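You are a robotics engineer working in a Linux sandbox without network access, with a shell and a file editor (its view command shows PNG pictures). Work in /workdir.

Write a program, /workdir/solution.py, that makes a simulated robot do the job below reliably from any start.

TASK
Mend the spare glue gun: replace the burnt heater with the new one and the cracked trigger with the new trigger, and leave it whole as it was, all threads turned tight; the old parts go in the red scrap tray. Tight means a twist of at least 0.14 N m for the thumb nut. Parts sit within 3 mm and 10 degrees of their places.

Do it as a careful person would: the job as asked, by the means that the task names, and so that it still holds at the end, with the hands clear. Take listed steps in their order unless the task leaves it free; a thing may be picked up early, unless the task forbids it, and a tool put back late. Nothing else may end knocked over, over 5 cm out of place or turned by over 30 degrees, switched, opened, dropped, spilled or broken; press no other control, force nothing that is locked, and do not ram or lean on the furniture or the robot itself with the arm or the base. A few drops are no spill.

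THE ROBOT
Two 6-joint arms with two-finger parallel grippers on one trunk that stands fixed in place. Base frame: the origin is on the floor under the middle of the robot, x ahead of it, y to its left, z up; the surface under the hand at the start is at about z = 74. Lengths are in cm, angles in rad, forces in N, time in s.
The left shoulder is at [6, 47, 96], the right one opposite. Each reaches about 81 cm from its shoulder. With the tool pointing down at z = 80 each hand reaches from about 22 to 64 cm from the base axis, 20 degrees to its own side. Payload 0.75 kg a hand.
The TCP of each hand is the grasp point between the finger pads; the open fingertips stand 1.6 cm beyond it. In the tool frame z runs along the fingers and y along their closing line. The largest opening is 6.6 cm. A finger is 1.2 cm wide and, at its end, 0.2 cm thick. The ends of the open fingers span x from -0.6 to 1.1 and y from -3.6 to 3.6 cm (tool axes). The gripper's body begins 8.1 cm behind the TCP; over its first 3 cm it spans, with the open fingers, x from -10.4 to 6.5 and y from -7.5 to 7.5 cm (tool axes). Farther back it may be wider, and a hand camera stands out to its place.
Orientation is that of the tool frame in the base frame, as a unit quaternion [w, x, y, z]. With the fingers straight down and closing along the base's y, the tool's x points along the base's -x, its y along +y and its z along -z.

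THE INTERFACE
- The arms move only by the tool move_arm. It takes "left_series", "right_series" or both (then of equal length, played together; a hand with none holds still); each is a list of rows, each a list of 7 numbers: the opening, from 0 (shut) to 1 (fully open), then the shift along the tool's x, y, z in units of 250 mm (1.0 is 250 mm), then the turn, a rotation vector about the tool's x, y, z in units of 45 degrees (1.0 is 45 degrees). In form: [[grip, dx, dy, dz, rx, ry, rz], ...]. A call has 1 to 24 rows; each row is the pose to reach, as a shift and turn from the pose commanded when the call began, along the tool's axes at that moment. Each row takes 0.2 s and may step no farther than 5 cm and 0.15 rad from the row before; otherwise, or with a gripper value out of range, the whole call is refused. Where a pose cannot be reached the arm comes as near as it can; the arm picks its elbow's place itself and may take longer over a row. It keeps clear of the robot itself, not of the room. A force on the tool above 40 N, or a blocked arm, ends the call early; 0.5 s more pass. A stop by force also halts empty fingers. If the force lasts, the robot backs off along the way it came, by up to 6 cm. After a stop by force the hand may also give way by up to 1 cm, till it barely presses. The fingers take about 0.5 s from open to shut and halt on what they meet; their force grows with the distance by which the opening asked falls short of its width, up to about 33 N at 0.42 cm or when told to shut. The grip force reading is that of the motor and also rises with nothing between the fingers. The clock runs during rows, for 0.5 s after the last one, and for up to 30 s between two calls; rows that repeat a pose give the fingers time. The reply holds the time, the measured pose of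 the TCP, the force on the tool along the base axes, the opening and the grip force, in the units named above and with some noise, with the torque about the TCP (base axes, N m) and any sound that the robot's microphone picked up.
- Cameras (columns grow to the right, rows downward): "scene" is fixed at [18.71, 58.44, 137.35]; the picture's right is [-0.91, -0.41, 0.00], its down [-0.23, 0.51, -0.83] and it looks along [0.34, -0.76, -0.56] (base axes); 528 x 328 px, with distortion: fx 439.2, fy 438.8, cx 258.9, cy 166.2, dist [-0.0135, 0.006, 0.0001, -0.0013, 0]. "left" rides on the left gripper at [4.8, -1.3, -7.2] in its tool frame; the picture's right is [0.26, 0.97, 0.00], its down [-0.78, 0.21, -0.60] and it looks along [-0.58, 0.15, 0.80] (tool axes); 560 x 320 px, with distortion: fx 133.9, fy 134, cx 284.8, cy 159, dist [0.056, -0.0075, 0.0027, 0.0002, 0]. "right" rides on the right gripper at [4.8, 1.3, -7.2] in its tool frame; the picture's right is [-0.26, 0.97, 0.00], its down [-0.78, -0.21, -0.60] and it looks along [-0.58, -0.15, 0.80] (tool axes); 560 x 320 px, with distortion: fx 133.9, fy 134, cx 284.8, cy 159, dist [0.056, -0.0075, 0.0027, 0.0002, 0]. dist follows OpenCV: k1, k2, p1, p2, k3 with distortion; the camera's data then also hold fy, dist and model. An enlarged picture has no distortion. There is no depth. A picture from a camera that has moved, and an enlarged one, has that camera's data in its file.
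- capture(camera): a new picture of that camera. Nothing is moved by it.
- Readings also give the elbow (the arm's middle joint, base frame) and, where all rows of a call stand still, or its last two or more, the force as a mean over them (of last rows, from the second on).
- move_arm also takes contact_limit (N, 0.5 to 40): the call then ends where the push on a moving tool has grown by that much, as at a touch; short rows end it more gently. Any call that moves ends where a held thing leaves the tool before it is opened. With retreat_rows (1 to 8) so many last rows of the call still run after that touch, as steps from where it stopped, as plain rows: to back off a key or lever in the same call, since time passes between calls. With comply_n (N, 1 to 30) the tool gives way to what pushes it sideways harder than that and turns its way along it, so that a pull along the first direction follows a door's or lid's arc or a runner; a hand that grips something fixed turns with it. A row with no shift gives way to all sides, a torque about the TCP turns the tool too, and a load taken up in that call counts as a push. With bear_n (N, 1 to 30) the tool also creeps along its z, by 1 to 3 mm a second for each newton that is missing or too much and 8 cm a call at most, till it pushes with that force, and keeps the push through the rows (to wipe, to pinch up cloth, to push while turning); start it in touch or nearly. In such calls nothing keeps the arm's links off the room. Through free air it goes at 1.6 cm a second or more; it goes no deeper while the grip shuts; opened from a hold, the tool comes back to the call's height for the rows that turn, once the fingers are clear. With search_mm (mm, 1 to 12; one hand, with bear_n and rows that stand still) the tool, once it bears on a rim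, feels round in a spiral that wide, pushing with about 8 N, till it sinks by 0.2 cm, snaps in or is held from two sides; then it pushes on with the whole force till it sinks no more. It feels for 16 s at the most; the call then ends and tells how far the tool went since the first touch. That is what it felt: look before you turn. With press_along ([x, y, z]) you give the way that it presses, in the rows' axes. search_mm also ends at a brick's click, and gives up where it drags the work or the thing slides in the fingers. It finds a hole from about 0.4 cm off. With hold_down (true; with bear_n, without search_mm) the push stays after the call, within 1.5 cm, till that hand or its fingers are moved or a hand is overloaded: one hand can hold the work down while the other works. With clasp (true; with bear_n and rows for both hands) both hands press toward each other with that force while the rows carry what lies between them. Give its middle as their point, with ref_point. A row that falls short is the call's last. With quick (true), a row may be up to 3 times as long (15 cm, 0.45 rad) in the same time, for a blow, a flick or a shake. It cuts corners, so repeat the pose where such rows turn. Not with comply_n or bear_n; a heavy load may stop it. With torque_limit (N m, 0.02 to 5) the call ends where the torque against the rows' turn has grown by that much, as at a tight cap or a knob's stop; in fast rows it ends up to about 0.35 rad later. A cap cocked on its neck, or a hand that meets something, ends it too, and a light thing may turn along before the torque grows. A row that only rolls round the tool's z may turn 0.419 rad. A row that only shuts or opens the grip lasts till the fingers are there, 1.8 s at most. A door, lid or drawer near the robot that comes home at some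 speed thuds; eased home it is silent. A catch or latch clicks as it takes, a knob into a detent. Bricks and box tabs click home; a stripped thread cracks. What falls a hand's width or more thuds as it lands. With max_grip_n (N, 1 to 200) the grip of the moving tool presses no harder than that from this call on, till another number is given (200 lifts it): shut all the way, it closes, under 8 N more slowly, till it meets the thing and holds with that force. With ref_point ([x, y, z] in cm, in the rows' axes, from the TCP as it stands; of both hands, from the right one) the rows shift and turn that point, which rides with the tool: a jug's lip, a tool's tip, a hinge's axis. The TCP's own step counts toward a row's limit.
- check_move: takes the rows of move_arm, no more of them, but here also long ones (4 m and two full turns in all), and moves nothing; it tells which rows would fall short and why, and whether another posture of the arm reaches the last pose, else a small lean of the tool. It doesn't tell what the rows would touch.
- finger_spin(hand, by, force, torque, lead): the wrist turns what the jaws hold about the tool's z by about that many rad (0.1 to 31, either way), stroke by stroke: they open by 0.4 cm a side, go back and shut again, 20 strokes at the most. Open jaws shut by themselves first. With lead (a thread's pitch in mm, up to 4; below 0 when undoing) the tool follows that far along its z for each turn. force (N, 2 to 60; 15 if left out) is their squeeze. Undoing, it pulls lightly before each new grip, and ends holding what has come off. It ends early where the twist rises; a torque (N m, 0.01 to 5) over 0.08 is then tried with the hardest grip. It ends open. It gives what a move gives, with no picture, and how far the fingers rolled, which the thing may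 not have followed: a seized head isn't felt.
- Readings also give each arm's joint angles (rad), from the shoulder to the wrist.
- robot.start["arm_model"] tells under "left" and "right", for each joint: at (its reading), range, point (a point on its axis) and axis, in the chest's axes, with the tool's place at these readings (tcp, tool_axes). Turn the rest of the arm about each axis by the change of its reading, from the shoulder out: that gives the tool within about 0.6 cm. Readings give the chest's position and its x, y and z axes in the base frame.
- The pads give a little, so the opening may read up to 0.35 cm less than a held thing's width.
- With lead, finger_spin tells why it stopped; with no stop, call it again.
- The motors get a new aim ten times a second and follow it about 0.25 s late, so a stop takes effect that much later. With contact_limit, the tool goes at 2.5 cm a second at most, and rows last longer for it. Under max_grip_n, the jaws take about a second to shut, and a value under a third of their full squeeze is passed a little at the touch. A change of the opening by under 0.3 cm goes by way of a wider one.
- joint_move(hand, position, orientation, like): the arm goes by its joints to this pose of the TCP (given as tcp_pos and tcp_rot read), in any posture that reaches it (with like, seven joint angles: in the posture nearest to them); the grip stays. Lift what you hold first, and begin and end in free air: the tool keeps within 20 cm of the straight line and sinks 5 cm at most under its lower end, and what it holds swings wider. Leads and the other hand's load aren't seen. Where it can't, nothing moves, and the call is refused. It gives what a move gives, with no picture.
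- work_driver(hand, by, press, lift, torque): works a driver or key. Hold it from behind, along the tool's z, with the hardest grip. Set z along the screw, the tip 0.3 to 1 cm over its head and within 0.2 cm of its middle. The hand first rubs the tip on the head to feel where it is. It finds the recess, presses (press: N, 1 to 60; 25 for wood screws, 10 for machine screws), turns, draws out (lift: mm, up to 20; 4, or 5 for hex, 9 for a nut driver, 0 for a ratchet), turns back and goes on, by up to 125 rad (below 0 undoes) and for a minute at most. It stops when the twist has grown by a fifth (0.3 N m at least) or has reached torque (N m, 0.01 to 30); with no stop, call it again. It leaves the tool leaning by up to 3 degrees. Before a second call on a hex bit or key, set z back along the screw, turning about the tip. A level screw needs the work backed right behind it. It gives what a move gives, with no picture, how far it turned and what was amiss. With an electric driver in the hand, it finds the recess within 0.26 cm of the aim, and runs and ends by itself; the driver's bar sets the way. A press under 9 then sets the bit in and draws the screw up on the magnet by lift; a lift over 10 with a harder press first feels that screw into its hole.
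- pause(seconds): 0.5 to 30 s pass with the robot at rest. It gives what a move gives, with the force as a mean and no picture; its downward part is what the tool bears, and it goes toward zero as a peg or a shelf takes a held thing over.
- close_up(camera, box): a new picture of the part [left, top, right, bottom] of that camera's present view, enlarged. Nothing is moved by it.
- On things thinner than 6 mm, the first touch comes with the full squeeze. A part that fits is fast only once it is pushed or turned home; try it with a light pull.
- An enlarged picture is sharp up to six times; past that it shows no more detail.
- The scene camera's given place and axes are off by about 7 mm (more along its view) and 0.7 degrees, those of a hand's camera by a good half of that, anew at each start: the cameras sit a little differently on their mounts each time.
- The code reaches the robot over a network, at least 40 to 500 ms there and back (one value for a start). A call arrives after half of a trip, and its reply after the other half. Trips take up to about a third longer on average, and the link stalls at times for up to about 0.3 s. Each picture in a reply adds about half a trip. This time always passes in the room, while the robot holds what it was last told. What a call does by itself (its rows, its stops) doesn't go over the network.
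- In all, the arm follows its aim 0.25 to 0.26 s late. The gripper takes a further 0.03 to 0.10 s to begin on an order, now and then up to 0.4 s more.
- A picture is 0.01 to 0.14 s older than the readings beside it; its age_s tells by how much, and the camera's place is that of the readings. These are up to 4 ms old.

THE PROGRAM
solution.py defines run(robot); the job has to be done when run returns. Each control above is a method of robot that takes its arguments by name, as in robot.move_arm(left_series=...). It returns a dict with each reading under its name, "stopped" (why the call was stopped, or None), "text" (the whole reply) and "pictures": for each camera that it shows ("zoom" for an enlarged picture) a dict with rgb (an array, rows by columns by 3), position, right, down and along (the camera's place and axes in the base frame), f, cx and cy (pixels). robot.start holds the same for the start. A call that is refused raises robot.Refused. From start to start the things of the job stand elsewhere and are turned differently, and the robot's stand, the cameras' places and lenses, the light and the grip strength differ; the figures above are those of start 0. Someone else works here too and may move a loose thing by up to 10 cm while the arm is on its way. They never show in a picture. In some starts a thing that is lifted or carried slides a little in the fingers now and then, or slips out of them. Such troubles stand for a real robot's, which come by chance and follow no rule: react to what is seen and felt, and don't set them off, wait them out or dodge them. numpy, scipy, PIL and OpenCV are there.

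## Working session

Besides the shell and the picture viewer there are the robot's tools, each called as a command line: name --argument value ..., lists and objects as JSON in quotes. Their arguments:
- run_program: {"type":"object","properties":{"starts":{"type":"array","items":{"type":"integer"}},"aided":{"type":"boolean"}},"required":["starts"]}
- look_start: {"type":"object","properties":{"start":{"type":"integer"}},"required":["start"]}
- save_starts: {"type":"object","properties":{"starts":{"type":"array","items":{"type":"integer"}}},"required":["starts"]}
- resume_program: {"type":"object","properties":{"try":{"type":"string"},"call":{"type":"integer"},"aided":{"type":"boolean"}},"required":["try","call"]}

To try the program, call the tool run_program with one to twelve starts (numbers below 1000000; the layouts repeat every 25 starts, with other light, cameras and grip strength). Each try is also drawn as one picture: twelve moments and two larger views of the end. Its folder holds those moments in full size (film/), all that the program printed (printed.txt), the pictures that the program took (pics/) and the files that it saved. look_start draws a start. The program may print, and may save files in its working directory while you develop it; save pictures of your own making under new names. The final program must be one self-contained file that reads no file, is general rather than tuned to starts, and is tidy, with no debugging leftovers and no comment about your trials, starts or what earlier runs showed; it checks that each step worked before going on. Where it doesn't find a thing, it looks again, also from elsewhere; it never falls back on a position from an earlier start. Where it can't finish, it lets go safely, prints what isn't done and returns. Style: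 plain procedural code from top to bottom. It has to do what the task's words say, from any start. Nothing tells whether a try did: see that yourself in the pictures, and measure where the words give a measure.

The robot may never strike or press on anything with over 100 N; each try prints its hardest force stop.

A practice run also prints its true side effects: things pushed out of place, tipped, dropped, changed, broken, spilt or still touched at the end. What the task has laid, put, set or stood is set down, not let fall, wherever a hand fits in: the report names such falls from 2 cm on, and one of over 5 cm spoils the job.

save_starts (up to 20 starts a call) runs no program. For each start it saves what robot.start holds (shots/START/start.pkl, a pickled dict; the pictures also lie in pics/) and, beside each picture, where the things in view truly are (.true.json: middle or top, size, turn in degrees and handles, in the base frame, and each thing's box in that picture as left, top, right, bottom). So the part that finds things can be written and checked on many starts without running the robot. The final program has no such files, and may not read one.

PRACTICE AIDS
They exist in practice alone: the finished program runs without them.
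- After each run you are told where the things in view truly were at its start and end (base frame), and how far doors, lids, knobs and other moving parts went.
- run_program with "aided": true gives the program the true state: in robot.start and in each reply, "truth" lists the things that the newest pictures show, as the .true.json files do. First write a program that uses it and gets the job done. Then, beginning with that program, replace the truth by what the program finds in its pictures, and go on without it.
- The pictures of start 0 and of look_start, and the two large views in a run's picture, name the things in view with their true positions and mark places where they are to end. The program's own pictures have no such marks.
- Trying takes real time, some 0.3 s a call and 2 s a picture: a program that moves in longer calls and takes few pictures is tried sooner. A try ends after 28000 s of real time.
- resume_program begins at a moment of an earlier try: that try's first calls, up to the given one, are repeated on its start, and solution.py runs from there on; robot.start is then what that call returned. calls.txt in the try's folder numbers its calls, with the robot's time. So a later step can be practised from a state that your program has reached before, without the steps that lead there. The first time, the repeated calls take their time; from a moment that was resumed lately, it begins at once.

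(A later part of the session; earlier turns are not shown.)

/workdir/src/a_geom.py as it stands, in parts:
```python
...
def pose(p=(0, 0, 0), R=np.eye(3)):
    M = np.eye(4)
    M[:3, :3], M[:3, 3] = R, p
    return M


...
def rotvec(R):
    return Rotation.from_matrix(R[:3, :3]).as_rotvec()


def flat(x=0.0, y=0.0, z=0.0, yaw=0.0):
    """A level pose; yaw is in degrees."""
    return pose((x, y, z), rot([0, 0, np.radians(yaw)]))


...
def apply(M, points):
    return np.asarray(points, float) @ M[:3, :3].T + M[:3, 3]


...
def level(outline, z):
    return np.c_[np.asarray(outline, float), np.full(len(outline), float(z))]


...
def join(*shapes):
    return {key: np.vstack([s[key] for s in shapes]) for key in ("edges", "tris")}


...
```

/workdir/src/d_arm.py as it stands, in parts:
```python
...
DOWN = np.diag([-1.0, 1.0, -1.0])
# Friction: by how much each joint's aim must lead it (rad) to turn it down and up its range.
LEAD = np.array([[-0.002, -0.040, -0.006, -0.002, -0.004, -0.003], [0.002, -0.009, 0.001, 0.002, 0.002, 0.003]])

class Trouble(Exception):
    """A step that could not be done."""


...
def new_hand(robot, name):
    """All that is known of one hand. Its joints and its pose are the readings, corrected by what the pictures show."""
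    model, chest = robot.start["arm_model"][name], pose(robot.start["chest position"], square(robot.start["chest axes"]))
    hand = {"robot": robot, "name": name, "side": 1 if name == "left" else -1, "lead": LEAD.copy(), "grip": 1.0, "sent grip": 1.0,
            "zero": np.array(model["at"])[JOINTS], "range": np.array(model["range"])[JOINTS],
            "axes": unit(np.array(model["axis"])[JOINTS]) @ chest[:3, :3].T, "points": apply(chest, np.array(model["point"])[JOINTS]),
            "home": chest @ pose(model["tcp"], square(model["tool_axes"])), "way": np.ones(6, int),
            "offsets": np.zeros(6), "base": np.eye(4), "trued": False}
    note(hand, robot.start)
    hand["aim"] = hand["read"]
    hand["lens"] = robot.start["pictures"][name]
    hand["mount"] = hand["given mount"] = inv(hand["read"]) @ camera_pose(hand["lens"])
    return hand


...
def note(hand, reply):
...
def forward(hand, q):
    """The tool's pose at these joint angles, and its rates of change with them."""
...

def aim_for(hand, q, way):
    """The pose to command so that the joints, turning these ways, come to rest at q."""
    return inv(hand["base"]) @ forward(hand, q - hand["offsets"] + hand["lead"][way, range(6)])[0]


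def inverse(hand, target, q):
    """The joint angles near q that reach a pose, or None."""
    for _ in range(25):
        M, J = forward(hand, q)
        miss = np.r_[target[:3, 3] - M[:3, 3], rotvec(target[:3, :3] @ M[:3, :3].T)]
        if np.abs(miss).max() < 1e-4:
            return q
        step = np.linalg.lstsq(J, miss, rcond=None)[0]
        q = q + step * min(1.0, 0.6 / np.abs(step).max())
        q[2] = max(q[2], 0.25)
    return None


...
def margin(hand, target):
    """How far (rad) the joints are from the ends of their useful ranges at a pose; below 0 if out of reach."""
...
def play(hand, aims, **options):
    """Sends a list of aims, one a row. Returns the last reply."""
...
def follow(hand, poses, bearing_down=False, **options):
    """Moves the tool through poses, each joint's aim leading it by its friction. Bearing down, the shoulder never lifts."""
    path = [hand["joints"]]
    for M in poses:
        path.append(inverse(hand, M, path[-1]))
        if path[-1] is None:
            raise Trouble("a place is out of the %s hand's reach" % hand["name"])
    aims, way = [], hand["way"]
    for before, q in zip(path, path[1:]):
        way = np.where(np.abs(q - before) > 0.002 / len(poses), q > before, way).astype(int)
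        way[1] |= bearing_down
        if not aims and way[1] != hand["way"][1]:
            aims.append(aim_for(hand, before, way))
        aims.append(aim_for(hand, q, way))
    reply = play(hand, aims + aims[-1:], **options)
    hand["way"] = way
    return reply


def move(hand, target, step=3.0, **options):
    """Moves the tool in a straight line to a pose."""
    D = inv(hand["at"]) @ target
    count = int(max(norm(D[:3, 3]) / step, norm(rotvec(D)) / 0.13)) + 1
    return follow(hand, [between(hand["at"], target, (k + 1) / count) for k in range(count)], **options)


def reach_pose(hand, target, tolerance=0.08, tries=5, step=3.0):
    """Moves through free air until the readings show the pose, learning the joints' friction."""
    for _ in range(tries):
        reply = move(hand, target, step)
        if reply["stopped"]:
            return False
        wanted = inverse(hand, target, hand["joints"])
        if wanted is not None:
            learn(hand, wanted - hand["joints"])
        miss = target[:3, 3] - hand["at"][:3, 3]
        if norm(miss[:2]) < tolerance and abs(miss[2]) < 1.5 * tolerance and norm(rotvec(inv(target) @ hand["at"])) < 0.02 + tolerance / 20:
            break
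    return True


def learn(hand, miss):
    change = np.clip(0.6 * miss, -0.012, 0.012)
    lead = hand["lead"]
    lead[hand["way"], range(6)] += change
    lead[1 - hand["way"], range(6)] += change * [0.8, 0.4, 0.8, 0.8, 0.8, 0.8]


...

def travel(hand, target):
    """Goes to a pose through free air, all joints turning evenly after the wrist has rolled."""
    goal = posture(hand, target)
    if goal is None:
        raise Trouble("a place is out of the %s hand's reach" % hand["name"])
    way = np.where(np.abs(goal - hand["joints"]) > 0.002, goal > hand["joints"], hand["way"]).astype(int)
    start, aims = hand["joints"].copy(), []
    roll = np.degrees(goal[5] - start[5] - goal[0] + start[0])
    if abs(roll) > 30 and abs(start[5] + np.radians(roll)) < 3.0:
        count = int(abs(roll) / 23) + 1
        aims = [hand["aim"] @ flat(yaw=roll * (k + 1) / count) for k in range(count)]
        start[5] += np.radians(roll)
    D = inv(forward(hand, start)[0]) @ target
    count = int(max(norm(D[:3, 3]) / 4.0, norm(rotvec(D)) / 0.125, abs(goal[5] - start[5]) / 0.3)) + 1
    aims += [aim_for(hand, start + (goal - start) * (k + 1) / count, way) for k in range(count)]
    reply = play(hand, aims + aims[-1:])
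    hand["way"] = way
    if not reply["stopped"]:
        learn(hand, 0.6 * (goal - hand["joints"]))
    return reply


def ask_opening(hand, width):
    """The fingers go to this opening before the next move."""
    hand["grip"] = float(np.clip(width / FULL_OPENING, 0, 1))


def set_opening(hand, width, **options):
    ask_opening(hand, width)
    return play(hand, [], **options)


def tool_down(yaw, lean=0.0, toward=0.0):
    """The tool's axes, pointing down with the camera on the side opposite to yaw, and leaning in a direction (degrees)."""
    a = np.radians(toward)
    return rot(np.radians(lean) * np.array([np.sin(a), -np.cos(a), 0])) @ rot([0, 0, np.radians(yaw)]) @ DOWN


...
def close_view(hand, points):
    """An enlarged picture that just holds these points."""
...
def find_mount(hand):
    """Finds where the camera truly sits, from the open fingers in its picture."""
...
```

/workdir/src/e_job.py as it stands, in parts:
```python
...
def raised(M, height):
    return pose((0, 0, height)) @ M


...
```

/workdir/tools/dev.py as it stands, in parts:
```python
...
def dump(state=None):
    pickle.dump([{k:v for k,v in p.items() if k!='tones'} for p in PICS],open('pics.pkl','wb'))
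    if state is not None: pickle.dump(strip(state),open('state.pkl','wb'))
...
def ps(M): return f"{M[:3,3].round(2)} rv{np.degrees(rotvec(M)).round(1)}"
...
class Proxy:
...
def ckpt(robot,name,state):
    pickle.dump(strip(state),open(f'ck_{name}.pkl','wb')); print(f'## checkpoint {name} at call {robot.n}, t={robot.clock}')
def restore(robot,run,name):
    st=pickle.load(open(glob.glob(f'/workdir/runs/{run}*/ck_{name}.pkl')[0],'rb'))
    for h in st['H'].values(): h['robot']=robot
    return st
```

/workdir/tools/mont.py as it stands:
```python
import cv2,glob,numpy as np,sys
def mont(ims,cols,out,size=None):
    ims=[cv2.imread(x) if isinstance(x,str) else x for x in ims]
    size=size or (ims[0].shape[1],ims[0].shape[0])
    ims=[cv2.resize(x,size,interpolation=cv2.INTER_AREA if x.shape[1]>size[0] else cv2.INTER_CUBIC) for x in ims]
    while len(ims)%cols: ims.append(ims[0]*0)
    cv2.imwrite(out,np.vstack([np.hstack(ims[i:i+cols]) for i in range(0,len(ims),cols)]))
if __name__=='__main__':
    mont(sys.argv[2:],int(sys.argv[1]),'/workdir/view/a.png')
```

```bash
cd /workdir; cat runs/015_start1/printed.txt;  cat runs/015_start0/printed.txt
```

```text
down         [0.  0.6 0.5] aim-q [ -3.8 -10.6   6.3  -3.9  -8.4   2. ] q-want [ 1.8  1.6 -5.3  1.9  4.4  1. ] fk-q [-1.1 -0.1  0.7 -1.   0.4 -0.9] 4.7
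up           [-2.1 -0.  -2.8] aim-q [ -1.8 -41.6 -11.6  -1.9   0.4  -2. ] q-want [-0.2  1.6  5.6 -0.1  1.6 -1. ] fk-q [ 0.2 -2.2  4.9  0.  -2.5 -1.4] 5.6
down         [-0.3  0.5  0.7] aim-q [-1.8 -3.6 -5.7  0.1  1.6  2. ] q-want [-0.2 -5.4  6.7  1.9 -5.6  1. ] fk-q [ 0.8  0.9 -0.9 -1.   1.6  0.8] 6.5
up           [-2.1 -0.4 -3. ] aim-q [ -1.8 -39.6 -16.6   0.1   4.4  -5. ] q-want [-0.2 -0.4 10.6 -2.1 -2.4  2. ] fk-q [ 0.5 -0.8  1.7 -0.6 -0.6 -0.1] 7.5
down         [0.1 0.5 1.3] aim-q [ -1.8 -10.6   8.3  -0.9 -12.4  -4. ] q-want [-0.2  1.6 -7.3  2.9  8.4  1. ] fk-q [ 0.8 -0.2  0.4 -2.  -1.   0.8] 8.4
up           [-1.9 -0.5 -2.7] aim-q [ -1.8 -41.6 -12.6   0.1   0.4  -4. ] q-want [-0.2  1.6  6.6 -2.1  1.6  1. ] fk-q [ 0.6  0.4 -1.2 -1.6  1.7  1. ] 9.3
down         [-0.   0.   1.3] aim-q [ -1.8  -8.6   6.3   2.1 -10.4  -4. ] q-want [-0.2 -0.4 -5.3 -0.1  6.4  1. ] fk-q [-0.1  1.3 -0.7  1.   0.6 -2. ] 10.2
up           [-1.9 -0.1 -3.3] aim-q [  2.2 -39.6 -14.6  -1.9   2.4   2. ] q-want [-0.2 -0.4  8.6 -0.1 -0.4  1. ] fk-q [ 0.   1.1  1.4  0.  -1.2  0.2] 11.2
z -0.3       [0.1 0.9 0.7] aim-q [-3.8 -8.7  3.9  2.1 -6.8  1. ] q-want [ 1.8 -0.3 -2.9 -0.1  2.8  2. ] fk-q [-0.1  0.4  0.2  0.1 -0.4 -0.9] 13.0
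z -0.3       [0.8 0.8 1.1] aim-q [-3.8 -8.7  5.2 -1.9 -4.3 -4. ] q-want [ 1.8 -0.3 -4.2 -0.1  0.3  1. ] fk-q [-0.4 -1.1  3.1  0.1 -2.2 -0.1] 13.8
z -0.2       [-0.3  0.7 -0.6] aim-q [-3.8 -9.3 -0.6 -1.9 -2.8 -4. ] q-want [ 1.8  0.3  1.6 -0.1 -1.2  1. ] fk-q [-0.6 -1.3  2.3  0.1 -1.7 -0.3] 14.7
z -0.2       [0.2 0.6 0.6] aim-q [-3.8 -7.8 -0.5 -1.9 -3.3 -4. ] q-want [ 1.8 -1.2  1.5 -0.1 -0.7  1. ] fk-q [-0.5 -0.1 -1.2 -0.8 -0.2 -0. ] 15.6
z -0.1       [-0.1  0.6  0.2] aim-q [-3.8 -7.1 -1.5  2.1 -1.1 -4. ] q-want [ 1.8 -1.9  2.5 -0.1 -2.9  1. ] fk-q [-0.4 -0.3  1.  -0.8 -0.1 -0. ] 16.5
z -0.1       [-0.3  0.5  0.5] aim-q [-3.8 -7.3 -6.5  2.1  1.2 -4. ] q-want [ 1.8 -1.7  0.5 -0.1  0.8  1. ] fk-q [-0.9 -0.2  1.2  0.1 -0.7 -0.6] 17.3
z 0.3        [-2.2  0.5 -2. ] aim-q [ -3.8 -39.6 -12.6  -1.9   0.4  -2. ] q-want [ 1.8 -0.4  6.6 -0.1  1.6 -1. ] fk-q [-0.9  0.2  0.7  0.   0.4 -0.4] 18.2
z 0.2        [-2.2  0.4 -2.3] aim-q [ -3.8 -41.  -13.7   2.1   1.    4. ] q-want [ 1.8  1.   7.7 -0.1  1.  -1. ] fk-q [-1.  -1.4  0.9  0.  -0.3 -0.6] 19.1
z 0.1        [-2.   0.3 -1.6] aim-q [ -3.8 -39.7 -10.8   2.1  -2.3   4. ] q-want [ 1.8 -0.3  4.8 -0.1  4.3 -1. ] fk-q [-1.2  0.3  0.7  0.  -0.8 -0.7] 20.0
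z -0.2       [1.  0.6 0.3] aim-q [-3.8 -9.3 -6.6  0.1  0.2 -1. ] q-want [ 1.8  0.3  0.6  1.9 -4.2  4. ] fk-q [-1.4 -1.  -0.3 -0.1 -0.8  0. ] 20.9
z 0.2        [-1.3  0.  -1.7] aim-q [ -1.8 -39.7 -10.8   0.1   1.7  -7. ] q-want [-0.2 -0.3  4.8 -2.1  0.3  4. ] fk-q [ 0.9  0.2  1.1  0.3 -0.7  0.9] 21.8
48.7 0.2     [-1.6  0.1  0. ] aim-q [ -1.8  -6.3 -10.1   2.1  -1.3  -7. ] q-want [-0.2 -2.7  4.1 -0.1  3.3  4. ] fk-q [ 0.1  1.2 -1.3  1.   1.6 -0.3] 22.7
48.7 0.1     [-1.7 -0.1 -2.1] aim-q [  2.2  -6.5 -15.9   0.1  -1.3  -4. ] q-want [-0.2 -2.5  9.9 -2.1 -2.7  1. ] fk-q [ 0.7  0.8  0.4  0.2 -0.5 -0.8] 23.6
48.7 0.1     [-2.   0.6 -1.6] aim-q [ -1.8  -5.7 -17.8   2.1   5.8  -4. ] q-want [-0.2 -3.3 11.8 -0.1 -3.8  1. ] fk-q [ 0.9  0.9 -1.8  0.9  2.6 -0.9] 24.4
48.7 -0.2    [ 0.3  0.4 -1.4] aim-q [ -1.8 -46.3   8.9  -1.9  -8.4  -2. ] q-want [-0.2  6.3 -7.9 -0.1  4.3 -1. ] fk-q [ 1.   0.3  0.5  0.   1.  -1.4] 25.4
48.7 -0.1    [-0.1  0.4  0.2] aim-q [ -1.8 -42.    5.6   2.1  -7.3  -1. ] q-want [-0.2  2.  -4.6 -0.1  3.3  4. ] fk-q [ 0.6 -0.7  1.6  1.   0.2  0.3] 26.3
48.7 -0.1    [0.  0.1 0.5] aim-q [ -1.8 -41.7   3.2  -1.9  -6.3  -7. ] q-want [-0.2  1.7 -2.2 -0.1  2.3  4. ] fk-q [ 0.4 -2.   1.1  0.1 -0.8  0.2] 27.1
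138.7 0.2    [-0.8 -0.7 -1.9] aim-q [  2.8 -10.7  -3.8  -1.9  -1.2  -0.4] q-want [-0.8  1.7  4.8 -0.1 -2.8 -2.6] fk-q [ 0.5 -0.9  0.3 -2.6  0.5  2.2] 28.0
138.7 0.1    [-1.7  0.2 -1.5] aim-q [  0.7 -39.6 -10.8   2.1  -2.2   4.5] q-want [ 1.3 -0.4  4.8 -0.1  4.2 -1.5] fk-q [-1.3 -0.7  2.2  1.  -3.9 -1. ] 28.9
138.7 0.1    [-0.3 -0.5 -1.8] aim-q [  2.5 -10.6  -8.9  -1.9  -2.2   4.3] q-want [-0.5  1.6  2.9 -0.1 -1.8 -1.3] fk-q [-0.7  0.   0.1  1.  -1.1 -0.6] 29.8
138.7 -0.2   [-1.1  0.1 -1.3] aim-q [ -3.2 -41.7  -6.8   0.1  -2.2  -1.4] q-want [ 1.2  1.7  0.8 -2.1  4.2 -1.6] fk-q [-0.6  0.9 -1.2  1.2  0.7  1.8] 30.7
138.7 -0.1   [-0.7  1.  -0.6] aim-q [ -3.  -39.7   0.2   4.1  -6.3  -3.2] q-want [ 1.  -0.3  0.8 -2.1  2.2  0.2] fk-q [ 1.1  0.2  1.5  1.2 -1.7  1.5] 31.6
138.7 -0.1   [ 0.   0.6 -0.7] aim-q [-3.8 -8.7 -8.8  0.1 -1.3 -0. ] q-want [ 1.8 -0.3  2.7  1.9 -2.7 -3. ] fk-q [-1.4  0.2 -0.1 -0.1 -0.6 -0. ] 32.5
down         [-0.3  0.3 -1. ] aim-q [ -1.8 -12.6   6.3  -3.9  -8.4   1. ] q-want [-0.2  3.6 -5.3  1.9  4.4  2. ] fk-q [ 0.1 -0.9  3.6 -0.1 -1.8  1.6] 35.1
up           [-2.5 -0.3 -3.2] aim-q [ -1.8 -39.6 -16.6  -1.9   2.4  -5. ] q-want [-0.2 -0.4 10.6 -0.1 -0.4  2. ] fk-q [-0.1  0.8 -0.5 -0.9  1.6  1.7] 37.0
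down         [-0.6  0.2 -1.9] aim-q [ -1.8 -10.6  -3.7  -1.9  -1.4  -5. ] q-want [-0.2  1.6  4.7 -0.1 -2.6  2. ] fk-q [ 0.2 -1.4  1.2  1.  -1.7 -0.8] 38.7
up           [-1.6 -0.2 -1.3] aim-q [ -1.8 -43.6  -4.6  -1.9  -6.6  -5. ] q-want [-0.2  3.6 -1.4 -0.1  8.6  2. ] fk-q [-0.6 -0.6  0.4  0.9  0.3  1.1] 40.6
down         [-1.6 -0.2 -4.6] aim-q [ -1.8 -10.6 -10.7  -1.9   3.6  -5. ] q-want [-0.2  1.6 11.7 -0.1 -7.6  2. ] fk-q [-0.1 -1.8  4.1  0.1 -3.5 -1. ] 42.4
up           [-2.4 -0.5 -1.2] aim-q [ -1.8 -39.6 -11.6  -1.9  -2.6  -5. ] q-want [-0.2 -0.4  5.6 -0.1  4.6  2. ] fk-q [-0.  -1.1  1.4 -1.7 -0.1  1.8] 44.2
down         [-0.4 -0.3  0.3] aim-q [-1.8 -7.6 -0.7 -1.9 -3.4 -5. ] q-want [-0.2 -1.4  1.7 -0.1 -0.6  2. ] fk-q [-0.4 -0.6  0.9  0.1  0.  -1.3] 45.9
up           [-2.5 -0.6 -3.3] aim-q [ -1.8 -37.6 -21.6   0.1   7.4  -5. ] q-want [-0.2 -2.4 15.6 -2.1 -5.4  2. ] fk-q [-0.3  1.  -1.8  0.2  3.  -1. ] 47.6
z -0.3       [ 0.3 -0.5 -1.3] aim-q [ -1.8  -8.7 -10.1   0.1   2.2  -4. ] q-want [-0.2 -0.3  4.1 -2.1 -6.2  1. ] fk-q [ 0.2  1.8 -2.5 -0.6  2.1  0.7] 50.3
z -0.3       [0.2 0.1 0.2] aim-q [-1.8 -8.7  0.2  0.1 -2.3 -2. ] q-want [-0.2 -0.3  0.8  1.9 -1.7 -1. ] fk-q [-0.1 -1.3  1.5 -1.  -1.6  0.1] 51.4
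z -0.2       [-0.2  0.1  0.9] aim-q [-1.8 -9.3  4.4 -0.9 -7.8 -2. ] q-want [-0.2  0.3 -3.4  2.9  3.8 -1. ] fk-q [-0.3 -2.7  4.8 -1.1 -3.7 -0.3] 52.4
z -0.2       [-0.6 -0.1 -1. ] aim-q [ -1.8 -10.8   1.5  -0.9  -6.3  -2. ] q-want [-0.2  1.8 -0.5  2.9  2.3 -1. ] fk-q [-0.7 -0.4  1.3 -1.1 -1.  -0.7] 53.5
z -0.1       [-0.1 -0.1 -0.6] aim-q [ -1.8 -10.1   1.5  -0.9  -4.1  -2. ] q-want [-0.2  1.1 -0.5  2.9  0.1 -1. ] fk-q [-0.9 -0.1  0.8 -0.2 -0.4 -1.1] 54.6
z -0.1       [-0.6 -0.1 -1.1] aim-q [-1.8 -9.3  0.5 -4.9 -3.8  4. ] q-want [-0.2  0.3  0.5  2.9 -0.2 -1. ] fk-q [-1.  -1.3  4.9 -0.2 -3.4 -1.2] 55.7
z 0.3        [-0.5 -0.6 -2.7] aim-q [  0.2 -11.6  -7.6  -3.9   3.4   1. ] q-want [-2.2  2.6  1.6  1.9 -1.4  2. ] fk-q [ 0.1  1.9 -0.7  0.8  1.5  1.3] 56.7
z 0.2        [-0.7 -0.5  1.5] aim-q [  4.2 -34.  -11.7  -3.9   4.   -0. ] q-want [-2.2 -6.   5.7  1.9 -2.  -3. ] fk-q [ 0.9 -0.9  2.1 -1.  -1.5  1. ] 58.0
z 0.1        [-1.9 -0.5 -1. ] aim-q [  4.2  -3.7 -18.8  -1.9   6.7  -0. ] q-want [-2.2 -5.3 12.8 -0.1 -4.7 -3. ] fk-q [ 1.6 -0.5  1.3 -0.8 -0.8  2. ] 59.2
z -0.2       [-2.1 -0.3 -0.9] aim-q [  2.2  -5.3 -14.6  -1.9   3.2  -0. ] q-want [-0.2 -3.7  8.6 -0.1 -1.2 -3. ] fk-q [-0.3 -1.4  3.8  0.  -1.7  2. ] 60.3
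z 0.2        [-2.1 -0.2 -2.9] aim-q [  2.2  -6.7 -18.8  -1.9   8.7  -0. ] q-want [-0.2 -2.3 12.8 -0.1 -6.7 -3. ] fk-q [-0.2 -1.   3.2  0.  -1.4  2.1] 61.4
48.7 0.2     [-2.9 -0.3 -2.4] aim-q [  2.2  -2.3 -26.1  -1.9  11.7  -0. ] q-want [-0.2 -6.7 20.1 -0.1 -9.7 -3. ] fk-q [-0.3 -1.2  2.6  0.  -0.6  1.9] 62.5
48.7 0.1     [-1.7 -0.  -3.1] aim-q [  2.2  -6.5 -20.9  -1.9   9.7  -0. ] q-want [-0.2 -2.5 14.9 -0.1 -7.7 -3. ] fk-q [ 0.2  1.  -1.6  0.1  0.4  2.5] 63.5
48.7 0.1     [-2.2  0.  -2.7] aim-q [  2.2  -3.7 -22.8  -1.9   8.8  -0. ] q-want [-0.2 -5.3 16.8 -0.1 -6.8 -3. ] fk-q [ 0.2  1.   0.2  0.1 -1.5  2.5] 64.6
48.7 -0.2    [-0.9 -0.4 -0.3] aim-q [  2.2 -44.3   1.9  -1.9  -9.4  -0. ] q-want [-0.2  4.3 -7.9 -0.1 11.3 -3. ] fk-q [-0.4  0.2  0.7  0.   0.3 -0.8] 65.8
48.7 -0.1    [ 0.2 -0.3  0.1] aim-q [  2.2 -44.    8.6  -1.9 -11.3   6. ] q-want [-0.2  4.  -7.6 -0.1  7.3 -3. ] fk-q [-0.3  1.  -2.   0.   1.7  2. ] 66.9
48.7 -0.1    [-0.  -0.3 -0.6] aim-q [  2.2 -42.7   5.2  -1.9  -8.3   6. ] q-want [-0.2  2.7 -4.2 -0.1  4.3 -3. ] fk-q [-0.3  1.8 -2.   0.   2.   2. ] 68.0
138.7 0.2    [-0.3 -1.3  0. ] aim-q [  3.8 -41.7   3.2  -1.9  -8.2   7.6] q-want [-1.8  1.7 -2.2 -0.1  4.2 -4.6] fk-q [-0.9 -1.5  1.8  1.  -2.3  1.2] 69.0
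138.7 0.1    [-0.4 -1.2 -0.5] aim-q [  4.7 -41.6   2.2  -1.9  -6.2   7.5] q-want [-2.7  1.6 -1.2 -0.1  2.2 -4.5] fk-q [ 0.1 -1.4  2.4  1.  -1.9  1.3] 70.1
138.7 0.1    [-0.6 -0.6 -0.4] aim-q [  2.5 -39.6   0.1  -1.9  -6.2   6.3] q-want [-0.5 -0.4  0.9 -0.1  2.2 -3.3] fk-q [-1.  -0.3  1.7  1.  -2.3  1.2] 71.2
138.7 -0.2   [-0.  -0.3  0.2] aim-q [ -1.2 -39.7  -6.8  -1.9  -4.2  -1.4] q-want [-0.8 -0.3  0.8 -0.1  0.2  4.4] fk-q [ 1.   0.9 -2.5 -1.7  1.8 -0. ] 72.2
138.7 -0.1   [-0.2 -0.2  0.6] aim-q [ -2.  -37.7  -6.7  -1.9  -4.3  -7.2] q-want [-0.  -2.3  0.8 -0.1  0.3  4.2] fk-q [-0.  -0.5  2.4 -0.8 -2.4 -0.2] 73.3
138.7 -0.1   [-0.2  0.9  0.4] aim-q [-3.8 -8.7 -6.8 -1.9  1.7 -9. ] q-want [ 1.8 -0.3  0.8 -0.1  0.3  6. ] fk-q [-0.2 -1.   0.3  0.1 -0.  -0.5] 74.6
   view [42.96 -0.7  75.29] rv[  0.    1.5 -91.6] 0.91
   view [43.14 -0.74 75.3 ] rv[  0.    0.9 -91.5] 0.85
   view [43.12 -0.87 75.29] rv[ -0.2   1.7 -92. ] 0.89
   view [43.07 -0.77 75.22] rv[  0.    2.1 -91.8] 0.89
   view [43.06 -0.59 75.31] rv[  0.1   1.7 -91.6] 0.89
   view [43.13 -0.83 75.29] rv[ -0.1   1.6 -91.9] 0.9
   trued [43.64 -1.14 74.94] rv[ -0.   -0.  -90.7] 0.02203012099899402 [ 0.    0.51 -0.33 -1.34  0.03 -0.75] [ 4.87  1.43 -7.9 ] rv[-25.9 -33.7 100.9]
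## checkpoint trued at call 14, t=19.6
   gun [43.68 -1.18 74.92] rv[ -0.1   0.3 -90.7] 0.93 nut [ 5.45  -4.448  2.923] 0.84
0 300 [-0.08  0.11  2.  ] [0.04 0.01 0.02] [-0.03 -0.03 -0.08] 1.89 16 31.4
   gun [43.74 -1.24 74.94] rv[ -0.2   0.3 -90.5] 0.88 nut [ 5.454 -4.457  2.981] 0.81
1 600 [-0.1  -0.22 -0.36] [-0.05 -0.03 -0.09] [-0.09  0.19  0.12] 1.79 18 40.2
   gun [43.71 -1.08 74.94] rv[ -0.3   0.4 -90.4] 0.87 nut [ 5.459 -4.454  3.048] 0.8
2 900 [ 0.21 -0.12  0.37] [-0.05 -0.08 -0.11] [-0.13  0.04 -0.09] 1.92 20 50.3
   gun [43.76 -1.1  74.94] rv[ -0.3   0.4 -90.6] 0.85 nut [ 5.454 -4.457  3.122] 0.83
3 1200 [ 0.07  0.18 -0.11] [ 0.07  0.18 -0.11] [ 0.06  0.08 -0.14] 1.82 15 58.2
   gun [43.68 -1.13 74.92] rv[ -0.3   0.4 -90.4] 0.87 nut [ 5.45  -4.458  3.191] 0.83
4 1500 [ 0.08  0.06 -0.26] [-0.06  0.04 -0.01] [-0.01 -0.02  0.08] 1.93 17 68.6
   gun [43.7  -1.16 74.93] rv[ -0.4   0.5 -90.1] 0.9 nut [ 5.456 -4.464  3.256] 0.83
5 1800 [-0.05 -0.12 -0.09] [-0.05 -0.12 -0.09] [-0.17 -0.01  0.07] 1.81 14 76.8
   gun [43.72 -1.17 74.91] rv[ -0.3   0.5 -90.3] 0.88 nut [ 5.452 -4.462  3.326] 0.83
6 2100 [0.02 0.07 0.05] [0.02 0.07 0.05] [-0.07 -0.03  0.16] 1.93 13 84.5
   gun [43.71 -1.23 74.91] rv[ -0.4   0.5 -90.2] 0.9 nut [ 5.457 -4.459  3.382] 0.81
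7 2400 [0.04 0.04 0.14] [0.04 0.04 0.14] [-0.08  0.06  0.22] 1.91 13 92.6
## checkpoint off1 at call 47, t=94.6
## checkpoint parked1 at call 54, t=103.9
   gun [43.66 -1.16 74.94] rv[ -0.1   0.3 -89.9] 0.84 nut [0.773 6.146 2.902] 0.76
0 120 [ 0.02 -0.1   1.46] [-0.05  0.07  0.16] [-0.01 -0.08  0.16] 1.79 25 115.9
   gun [43.67 -1.18 74.96] rv[ -0.1   0.5 -90.2] 0.83 nut [0.761 6.153 2.924] 0.7
1 240 [-0.04  0.16  0.32] [-0.02  0.01 -0.19] [-0.07  0.03 -0.06] 1.91 26 128.9
   gun [43.62 -1.23 74.95] rv[ -0.1   0.5 -90.5] 0.84 nut [0.736 6.164 2.95 ] 0.69
2 360 [0.26 0.11 0.04] [ 0.05 -0.03 -0.15] [-0.09  0.24 -0.12] 1.83 33 141.4
   gun [43.56 -1.19 74.94] rv[ -0.1   0.3 -90.5] 0.86 nut [0.746 6.163 3.009] 0.64
3 480 [ 0.34 -0.03  0.16] [-0.01 -0.04 -0.  ] [0.13 0.07 0.11] 1.91 25 152.9
   gun [43.65 -1.16 74.95] rv[ -0.1   0.4 -90. ] 0.85 nut [0.76  6.157 3.031] 0.75
4 600 [-0.06 -0.3   0.47] [ 0.03 -0.    0.18] [-0.15 -0.03 -0.1 ] 1.82 33 165.0
   gun [43.54 -1.24 74.94] rv[ -0.1   0.4 -90.3] 0.85 nut [0.747 6.16  3.048] 0.68
5 720 [0.23 0.36 0.01] [ 0.1   0.08 -0.14] [-0.05  0.08  0.1 ] 1.9 31 176.2
   gun [43.58 -1.25 74.93] rv[ -0.1   0.4 -90.5] 0.84 nut [0.74  6.164 3.061] 0.75
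6 840 [0.11 0.11 0.23] [-0.03  0.06 -0.  ] [-0.03 -0.   -0.06] 1.81 32 187.6
   gun [43.58 -1.2  74.91] rv[ -0.1   0.3 -90.4] 0.85 nut [0.782 6.143 3.094] 0.71
7 960 [ 0.01 -0.03  0.02] [ 0.01 -0.03  0.02] [-0.06  0.09  0.03] 1.93 22 197.6
   gun [43.61 -1.22 74.92] rv[ -0.1   0.3 -90.3] 0.85 nut [0.777 6.146 3.127] 0.71
8 1080 [ 0.11 -0.07 -0.02] [ 0.11 -0.07 -0.02] [ 0.04  0.12 -0.03] 1.84 28 207.4
   gun [43.66 -1.16 74.93] rv[ -0.1   0.3 -89.7] 0.84 nut [0.774 6.146 3.151] 0.7
9 1200 [ 0.01 -0.14  0.01] [ 0.01 -0.14  0.01] [-0.04  0.05 -0.04] 1.9 25 217.4
   gun [43.68 -1.16 74.95] rv[ -0.1   0.4 -89.8] 0.85 nut [0.771 6.148 3.183] 0.65
10 1320 [ 0.07  0.08 -0.18] [ 0.07  0.08 -0.18] [-0.13 -0.17 -0.31] 1.8 28 227.3
   gun [43.55 -1.21 74.94] rv[ -0.    0.4 -90.4] 0.84 nut [0.742 6.165 3.196] 0.67
11 1440 [ 0.12  0.3  -0.37] [-0.04 -0.06 -0.  ] [-0.    0.02 -0.06] 1.92 23 238.6
   gun [43.54 -1.21 74.93] rv[ -0.    0.3 -90.3] 0.87 nut [0.765 6.153 3.246] 0.68
12 1560 [ 0.08 -0.03 -0.  ] [ 0.08 -0.03 -0.  ] [-0.03 -0.03 -0.26] 1.83 26 248.6
   gun [43.55 -1.24 74.93] rv[ -0.    0.3 -90.5] 0.87 nut [0.738 6.166 3.247] 0.73
13 1680 [ 0.13  0.12 -0.28] [ 0.05  0.07 -0.13] [ 0.08 -0.26 -0.35] 1.83 30 262.1
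   gun [43.56 -1.23 74.92] rv[ -0.1   0.3 -90.6] 0.89 nut [0.738 6.163 3.282] 0.65
14 1800 [-0.37 -0.05 -0.44] [ 0.03 -0.19 -0.08] [ 0.07  0.29 -0.08] 1.9 29 275.5
   gun [43.67 -1.14 74.92] rv[ -0.1   0.2 -90.4] 0.87 nut [0.739 6.163 3.309] 0.71
15 1920 [ 0.12 -0.13 -0.06] [ 0.12 -0.13 -0.06] [-0.07  0.29 -0.38] 1.84 24 285.5
   gun [43.66 -1.09 74.91] rv[ -0.    0.2 -90. ] 0.88 nut [0.742 6.162 3.32 ] 0.74
16 2040 [ 0.44 -0.1  -0.28] [-0.04  0.02  0.1 ] [-0.03 -0.02 -0.19] 1.82 32 297.8
   gun [43.65 -1.2  74.93] rv[ -0.    0.2 -89.9] 0.88 nut [0.736 6.164 3.344] 0.7
17 2160 [ 0.21  0.19 -0.24] [-0.01 -0.07  0.03] [ 0.05 -0.09 -0.49] 1.85 30 311.1
   gun [43.57 -1.08 74.94] rv[ -0.    0.2 -90.1] 0.9 nut [0.749 6.162 3.404] 0.61
18 2280 [ 0.05 -0.17 -0.78] [-0.06 -0.02 -0.12] [ 0.12 -0.14 -0.3 ] 1.89 28 324.6
   gun [43.58 -1.12 74.91] rv[ -0.    0.3 -89.9] 0.9 nut [0.754 6.157 3.42 ] 0.58
19 2400 [-0.13  0.   -0.42] [-0.02  0.07 -0.14] [-0.09 -0.09 -0.15] 1.83 22 335.8
## checkpoint off0 at call 145, t=338.0
## checkpoint parked0 at call 153, t=348.6
## checkpoint atcover at call 159, t=356.0
cover 4.21
## checkpoint lifted at call 163, t=359.3
```

```bash
cd /workdir && ls runs/015_start0/pics | tail -12; cd runs/015_start0; python3 ../../tools/mont.py 2 $(ls pics/*.png | tail -6)
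```

```text
174_zoom.json
174_zoom.png
180_zoom.json
180_zoom.png
188_zoom.json
188_zoom.png
193_zoom.json
193_zoom.png
196_zoom.json
196_zoom.png
197_right.json
197_right.png
```

View /workdir/view/a.png

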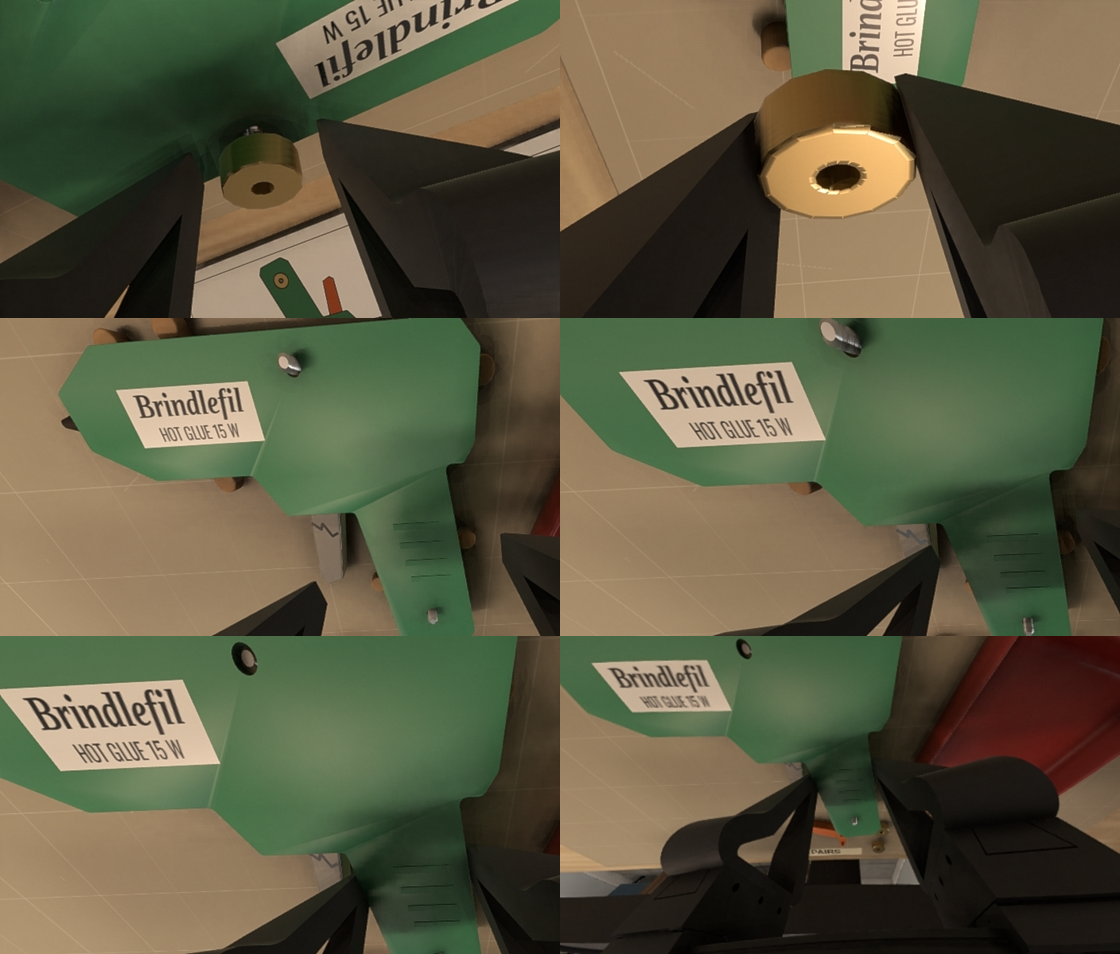

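View /workdir/runs/015_start0/film.png

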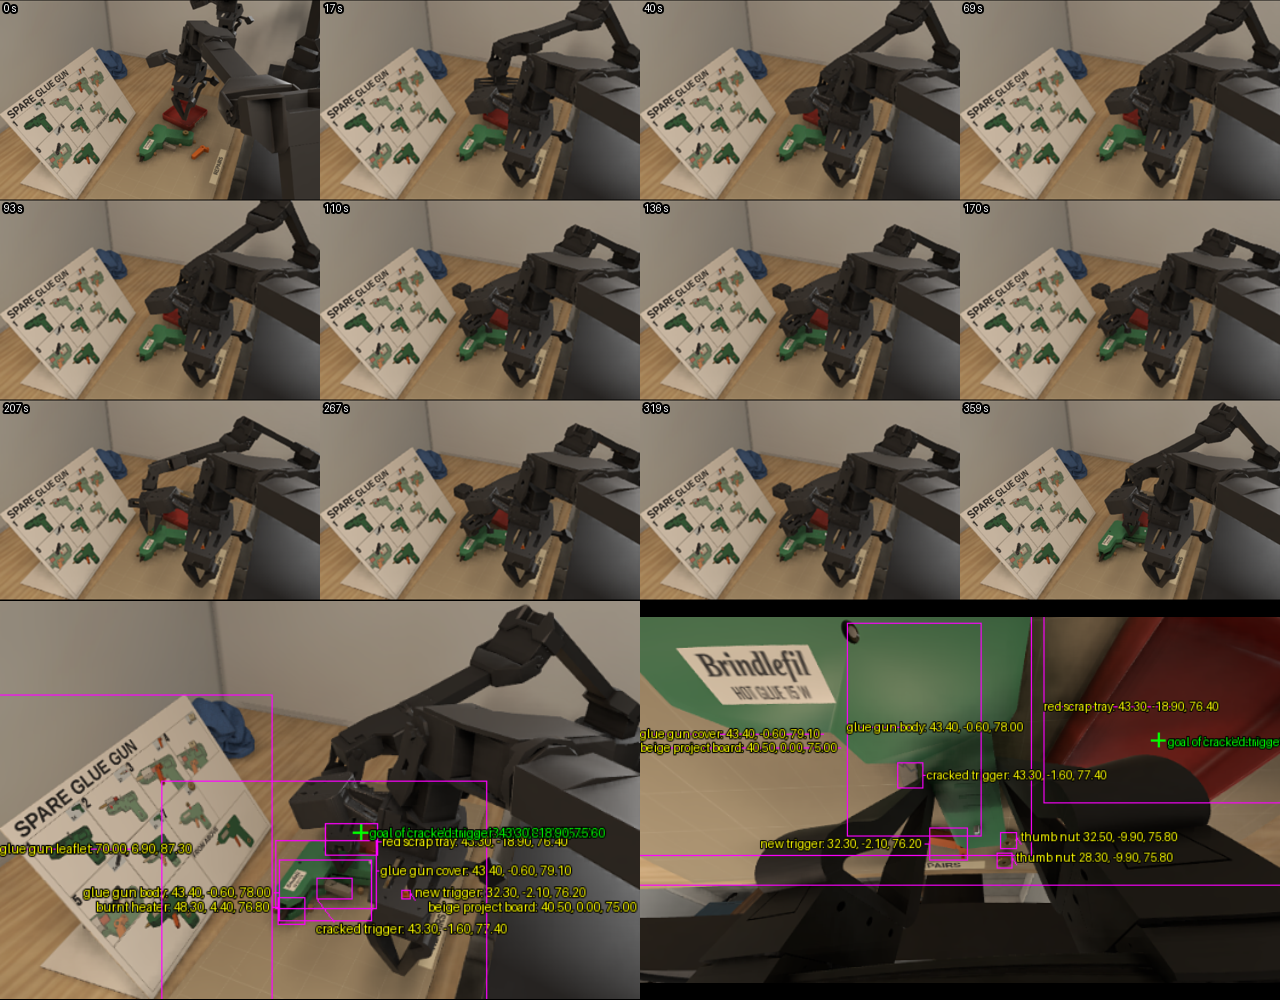

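```bash
cd /workdir && python3 - <<'E'
s=open('src/d_arm.py').read()
a=s.index('# Friction:'); b=s.index('class Trouble')
s=s[:a]+'''# Friction: by how much each joint's aim must lead it (rad) to turn it down and up its range, and the least turn worth asking for.
LEAD = np.array([[-0.002, -0.041, -0.013, -0.002, -0.008, -0.005], [0.002, -0.008, 0.005, 0.002, 0.002, 0.005]])
LEAST_TURN = np.array([0.0005, 0.0007, 0.0025, 0.0015, 0.0015, 0.004])


'''+s[b:]
s=s.replace('"way": np.ones(6, int)','"way": np.zeros(6)')
a=s.index('def aim_for'); b=s.index('def inverse')
s=s[:a]+'''def ways(turns, share=1.0):
    return np.sign(turns) * (np.abs(turns) > share * LEAST_TURN)


def aim_for(hand, q, way):
    """The pose to command so that the joints, turning these ways (-1, 0 or 1), come to rest at q."""
    low, high = hand["lead"]
    return inv(hand["base"]) @ forward(hand, q - hand["offsets"] + (high + low) / 2 + way * (high - low) / 2)[0]


'''+s[b:]
s=s.replace('''        way = np.where(np.abs(q - before) > 0.002 / len(poses), q > before, way).astype(int)
        way[1] |= bearing_down
        if not aims and way[1] != hand["way"][1]:
            aims.append(aim_for(hand, before, way))
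''','''        way = ways(q - before, 1 / len(poses))
        way[1] = max(way[1], 0.5) if bearing_down else way[1]
        if not aims and way[1] != hand["way"][1]:
            aims.append(aim_for(hand, before, 0.8 * way))
''')
s=s.replace('''    aims, way = [], hand["way"]
''','''    aims = []
''')
a=s.index('def reach_pose'); b=s.index('def travel')
s=s[:a]+'''def learn(hand, goal, gain=0.6):
    """Corrects the leads by what the joints fell short in a move through free air."""
    change = np.clip(gain * (goal - hand["joints"]), -0.008, 0.008) * np.abs(hand["way"])
    hand["lead"] = hand["lead"] + change * [np.where(hand["way"] < 0, 1, 0.3), np.where(hand["way"] > 0, 1, 0.3)]
    middle, half = hand["lead"].mean(0), np.clip(np.diff(hand["lead"], axis=0)[0], 0.4 * (LEAD[1] - LEAD[0]), 2.5 * (LEAD[1] - LEAD[0])) / 2
    hand["lead"] = np.array([middle - half, middle + half])


def aim_joints(hand, q, way):
    aim = aim_for(hand, q, way)
    like = np.insert(inverse(hand, hand["base"] @ aim, q - hand["offsets"]), 2, 0)
    x, y, z, w = Rotation.from_matrix(aim[:3, :3]).as_quat()
    try:
        reply = note(hand, hand["robot"].joint_move(hand=hand["name"], position=aim[:3, 3].tolist(), orientation=[w, x, y, z], like=like.tolist()))
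        hand["aim"] = hand["read"] if reply["stopped"] else aim
    except hand["robot"].Refused as refusal:
        print("   refused", refusal)
        reply = play(hand, [aim, aim])
    hand["way"] = way
    return reply


def glide(hand, target, free=True, straight=False):
    """A short, exact move. A straight one first takes up the joints' friction; a free one teaches it."""
    goal = inverse(hand, target, hand["joints"])
    if goal is None:
        raise Trouble("a place is out of the %s hand's reach" % hand["name"])
    way = ways(goal - hand["joints"])
    if straight and way[1] != hand["way"][1]:
        aim_joints(hand, hand["joints"], 0.8 * way)
    reply = aim_joints(hand, goal, way)
    if free and not reply["stopped"]:
        learn(hand, goal)
    return reply


def reach_pose(hand, target, tolerance=0.06, tries=3):
    """Glides through free air until the readings show the pose."""
    for _ in range(tries):
        if glide(hand, target)["stopped"]:
            return False
        miss = target[:3, 3] - hand["at"][:3, 3]
        if norm(miss[:2]) < tolerance and abs(miss[2]) < 1.5 * tolerance:
            break
    return True


'''+s[b:]
s=s.replace('''    way = np.where(np.abs(goal - hand["joints"]) > 0.002, goal > hand["joints"], hand["way"]).astype(int)
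    start, aims''','''    way = ways(goal - hand["joints"])
    start, aims''')
s=s.replace('learn(hand, 0.6 * (goal - hand["joints"]))','learn(hand, goal, 0.2)')
open('src/d_arm.py','w').write(s)
E
cat > solution.py <<'E'
exec(open('/workdir/tools/dev.py').read())
def tr(r,names=('glue gun body','glue gun cover','burnt heater','cracked trigger')):
    return ' '.join(f"{t['name'][-6:]}{t['centre']}/{t['yaw']}/{t['tilt']}" for t in r.get('truth',[]) if t['name'] in names and 'centre' in t)
def run(robot):
    robot=Proxy(robot,153)
    job=restore(robot,'015_start0','parked0'); H=job['H']; L,R=H['left'],H['right']; job['hands']=[L,R]
    for h in (L,R): h['lead']=LEAD.copy(); h['way']=np.zeros(6)
    try:
        travel(L,pose((31,13,79.5),tool_down(-60,20,-60))); find_mount(L)
        G=job['gun']; T=G@pose((4.4,-.5,2.1+TIP),tool_down(101.5))
        if margin(R,T)<margin(R,T@flat(yaw=180)): T=T@flat(yaw=180)
        ask_opening(R,5.6); travel(R,raised(T,5)); 
        def err(U): return ((R['at'][:3,3]-U[:3,3])*10).round(1), np.degrees(rotvec(R['at']@inv(U))).round(1)
        for z in (3.5,2.5,1.5): glide(R,raised(T,z)); print(z,err(raised(T,z)))
        p=close_view(R,apply(G,level(OUTLINE,2))); G2,sc=fit([p],join(COVER,SHELL),G,(.3,.3,.1,.3,.3,.5),.4,0); print(ps(G),ps(G2),sc)
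        T=G2@inv(G)@T; G=G2
        for z in (.7,0): glide(R,raised(T,z)); print(z,err(raised(T,z)))
        def side():
            close_view(L,apply(G,level(OUTLINE,2))); print('     ',tr(robot.last))
        side()
        set_opening(R,0,max_grip_n=15); print('cover',R['opening'],err(T)); side()
        T=R['at']
        for z in (.2,.4,.6,.9,1.2,1.6,2.0):
            glide(R,raised(T,z),False,True); print(z,err(raised(T,z))); side()
        close_view(R,apply(G,level(OUTLINE,2))); ckpt(robot,'lifted',job)
    finally: dump()
E
python3 -c "exec(open('/workdir/tools/dev.py').read())"; sed -n 150,156p runs/015_start0/calls.txt
```

```text
150 344.6 s move_arm
151 346.1 s move_arm
152 347.1 s move_arm
153 348.6 s move_arm
154 352.0 s move_arm
155 352.1 s close_up
156 353.3 s move_arm
```

resume_program --try "015_start0" --call 153 --aided true

```text
start 0: the program ran to its end; ended at 370 s after 29 calls; force stops 0; side effects: gun cover is still touched; picture: runs/016_start0/film.png
truly, at the start (base frame, cm): new heater middle [50.4, -33.0, 76.2], turned -21.0 degrees; new trigger middle [32.3, -2.1, 76.2], turned 169.0 degrees; glue gun cover middle [43.2, -0.7, 77.3], turned -90.0 degrees; thumb nut middle [49.4, -1.5, 78.7], turned -90.0 degrees; thumb nut middle [38.8, -6.2, 78.7], turned -90.0 degrees; burnt heater middle [48.2, 4.4, 76.5], turned -90.0 degrees; cracked trigger middle [43.2, -1.6, 76.4], turned -90.0 degrees; red scrap tray top [43.3, -18.9, 75.6], turned 75.0 degrees; beige project board middle [40.5, 0.0, 75.0], turned -90.0 degrees; glue gun body middle [43.2, -0.8, 77.1], turned -90.0 degrees; red scrap tray middle [43.3, -18.9, 76.4], turned -105.0 degrees; glue gun leaflet middle [70.0, 6.9, 87.3], turned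 -85.0 degrees
truly, at the end (base frame, cm): new heater middle [50.4, -33.0, 76.2], turned -21.0 degrees; new trigger middle [32.3, -2.1, 76.2], turned 169.0 degrees; glue gun cover middle [43.2, -0.7, 79.3], turned -90.0 degrees; thumb nut middle [28.4, -9.6, 75.8], turned 37.0 degrees; thumb nut middle [32.4, -9.9, 75.8], turned -45.0 degrees; burnt heater middle [48.2, 4.4, 76.5], turned -90.0 degrees; cracked trigger middle [43.2, -1.6, 76.4], turned -89.0 degrees; red scrap tray top [43.3, -18.9, 75.6], turned 75.0 degrees; glue gun body middle [43.2, -0.7, 77.1], turned -90.0 degrees; beige project board middle [40.5, 0.0, 75.0], turned -90.0 degrees; red scrap tray middle [43.3, -18.9, 76.4], turned -105.0 degrees; glue gun leaflet middle [70.0, 6.9, 87.3], turned -85.0 degrees
3.5 (array([-0.6, -0.2, -2.9]), array([0. , 0. , 0.1]))
2.5 (array([ 0. ,  0.7, -0.5]), array([ 0.3, -0.1,  0.2]))
1.5 (array([-1.1, -0.9, -1.1]), array([-0.2,  0.2, -0.1]))
[43.58 -1.12 74.91] rv[ -0.    0.3 -89.9] [43.63 -1.26 75.  ] rv[  0.    0.  -90.8] 0.8524026469469616
0.7 (array([-0.1, -0.1, -0.7]), array([-0.1, -0. , -0.2]))
0 (array([-1.7, -1.1, -1.7]), array([-0.5,  0.4,  0.4]))
       cover[43.2, -0.8, 77.3]/-90.0/0 heater[48.2, 4.3, 76.5]/-90.0/0 rigger[43.1, -1.7, 76.4]/-89.0/2 n body[43.2, -0.8, 77.1]/-90.0/0
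cover 4.24 (array([-0.9, -0.4, -2.7]), array([-0.2,  0.3,  0.4]))
       cover[43.2, -0.7, 77.3]/-90.0/0 heater[48.2, 4.4, 76.5]/-90.0/0 rigger[43.1, -1.7, 76.4]/-89.0/3 n body[43.2, -0.7, 77.1]/-90.0/0
0.2 (array([ 0.4, -0.2, -0. ]), array([-0. ,  0.1, -0. ]))
       cover[43.2, -0.7, 77.5]/-90.0/0 heater[48.2, 4.4, 76.5]/-90.0/0 rigger[43.1, -1.7, 76.4]/-89.0/3 n body[43.2, -0.8, 77.1]/-90.0/0
0.4 (array([ 0.2, -0.1,  0. ]), array([-0., -0., -0.]))
       cover[43.2, -0.7, 77.7]/-90.0/0 heater[48.2, 4.4, 76.5]/-90.0/0 rigger[43.1, -1.7, 76.4]/-89.0/3 n body[43.2, -0.8, 77.1]/-90.0/0
0.6 (array([ 0.2, -0.9, -0.9]), array([-0.2, -0. , -0.1]))
       cover[43.2, -0.8, 77.8]/-90.0/0 heater[48.2, 4.3, 76.5]/-90.0/0 rigger[43.1, -1.7, 76.4]/-89.0/3 n body[43.2, -0.8, 77.1]/-90.0/0
0.9 (array([ 0.4, -0.2,  0.2]), array([ 0.1,  0. , -0.1]))
       cover[43.2, -0.7, 78.2]/-90.0/0 heater[48.2, 4.3, 76.5]/-90.0/0 rigger[43.2, -1.7, 76.4]/-89.0/3 n body[43.2, -0.8, 77.1]/-90.0/0
1.2 (array([-0. , -0.4,  0. ]), array([-0.1,  0.2, -0.2]))
       cover[43.2, -0.8, 78.5]/-90.0/0 heater[48.2, 4.3, 76.5]/-90.0/0 rigger[43.2, -1.7, 76.4]/-89.0/3 n body[43.2, -0.8, 77.1]/-90.0/0
1.6 (array([0.9, 0.6, 1.9]), array([ 0.3, -0.1, -0.2]))
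       cover[43.2, -0.7, 79.1]/-90.0/0 heater[48.2, 4.4, 76.5]/-90.0/0 rigger[43.2, -1.6, 76.4]/-89.0/3 n body[43.2, -0.7, 77.1]/-90.0/0
2.0 (array([0.8, 0.4, 0.4]), array([ 0.2, -0.1, -0.2]))
       cover[43.2, -0.7, 79.3]/-90.0/0 heater[48.2, 4.4, 76.5]/-90.0/0 rigger[43.2, -1.6, 76.4]/-89.0/3 n body[43.2, -0.7, 77.1]/-90.0/0
## checkpoint lifted at call 182, t=370.2
```

```bash
cd /workdir; cd runs/016_start0; ls pics/*.png; python3 ../../tools/mont.py 2 $(ls pics/*zoom.png | tail -11 | sed -n '2p;6p;8p;9p;10p;11p')
```

```text
pics/190_zoom.png
pics/195_zoom.png
pics/198_zoom.png
pics/200_zoom.png
pics/204_zoom.png
pics/206_zoom.png
pics/208_zoom.png
pics/210_zoom.png
pics/212_zoom.png
pics/214_zoom.png
pics/216_zoom.png
pics/217_zoom.png
```

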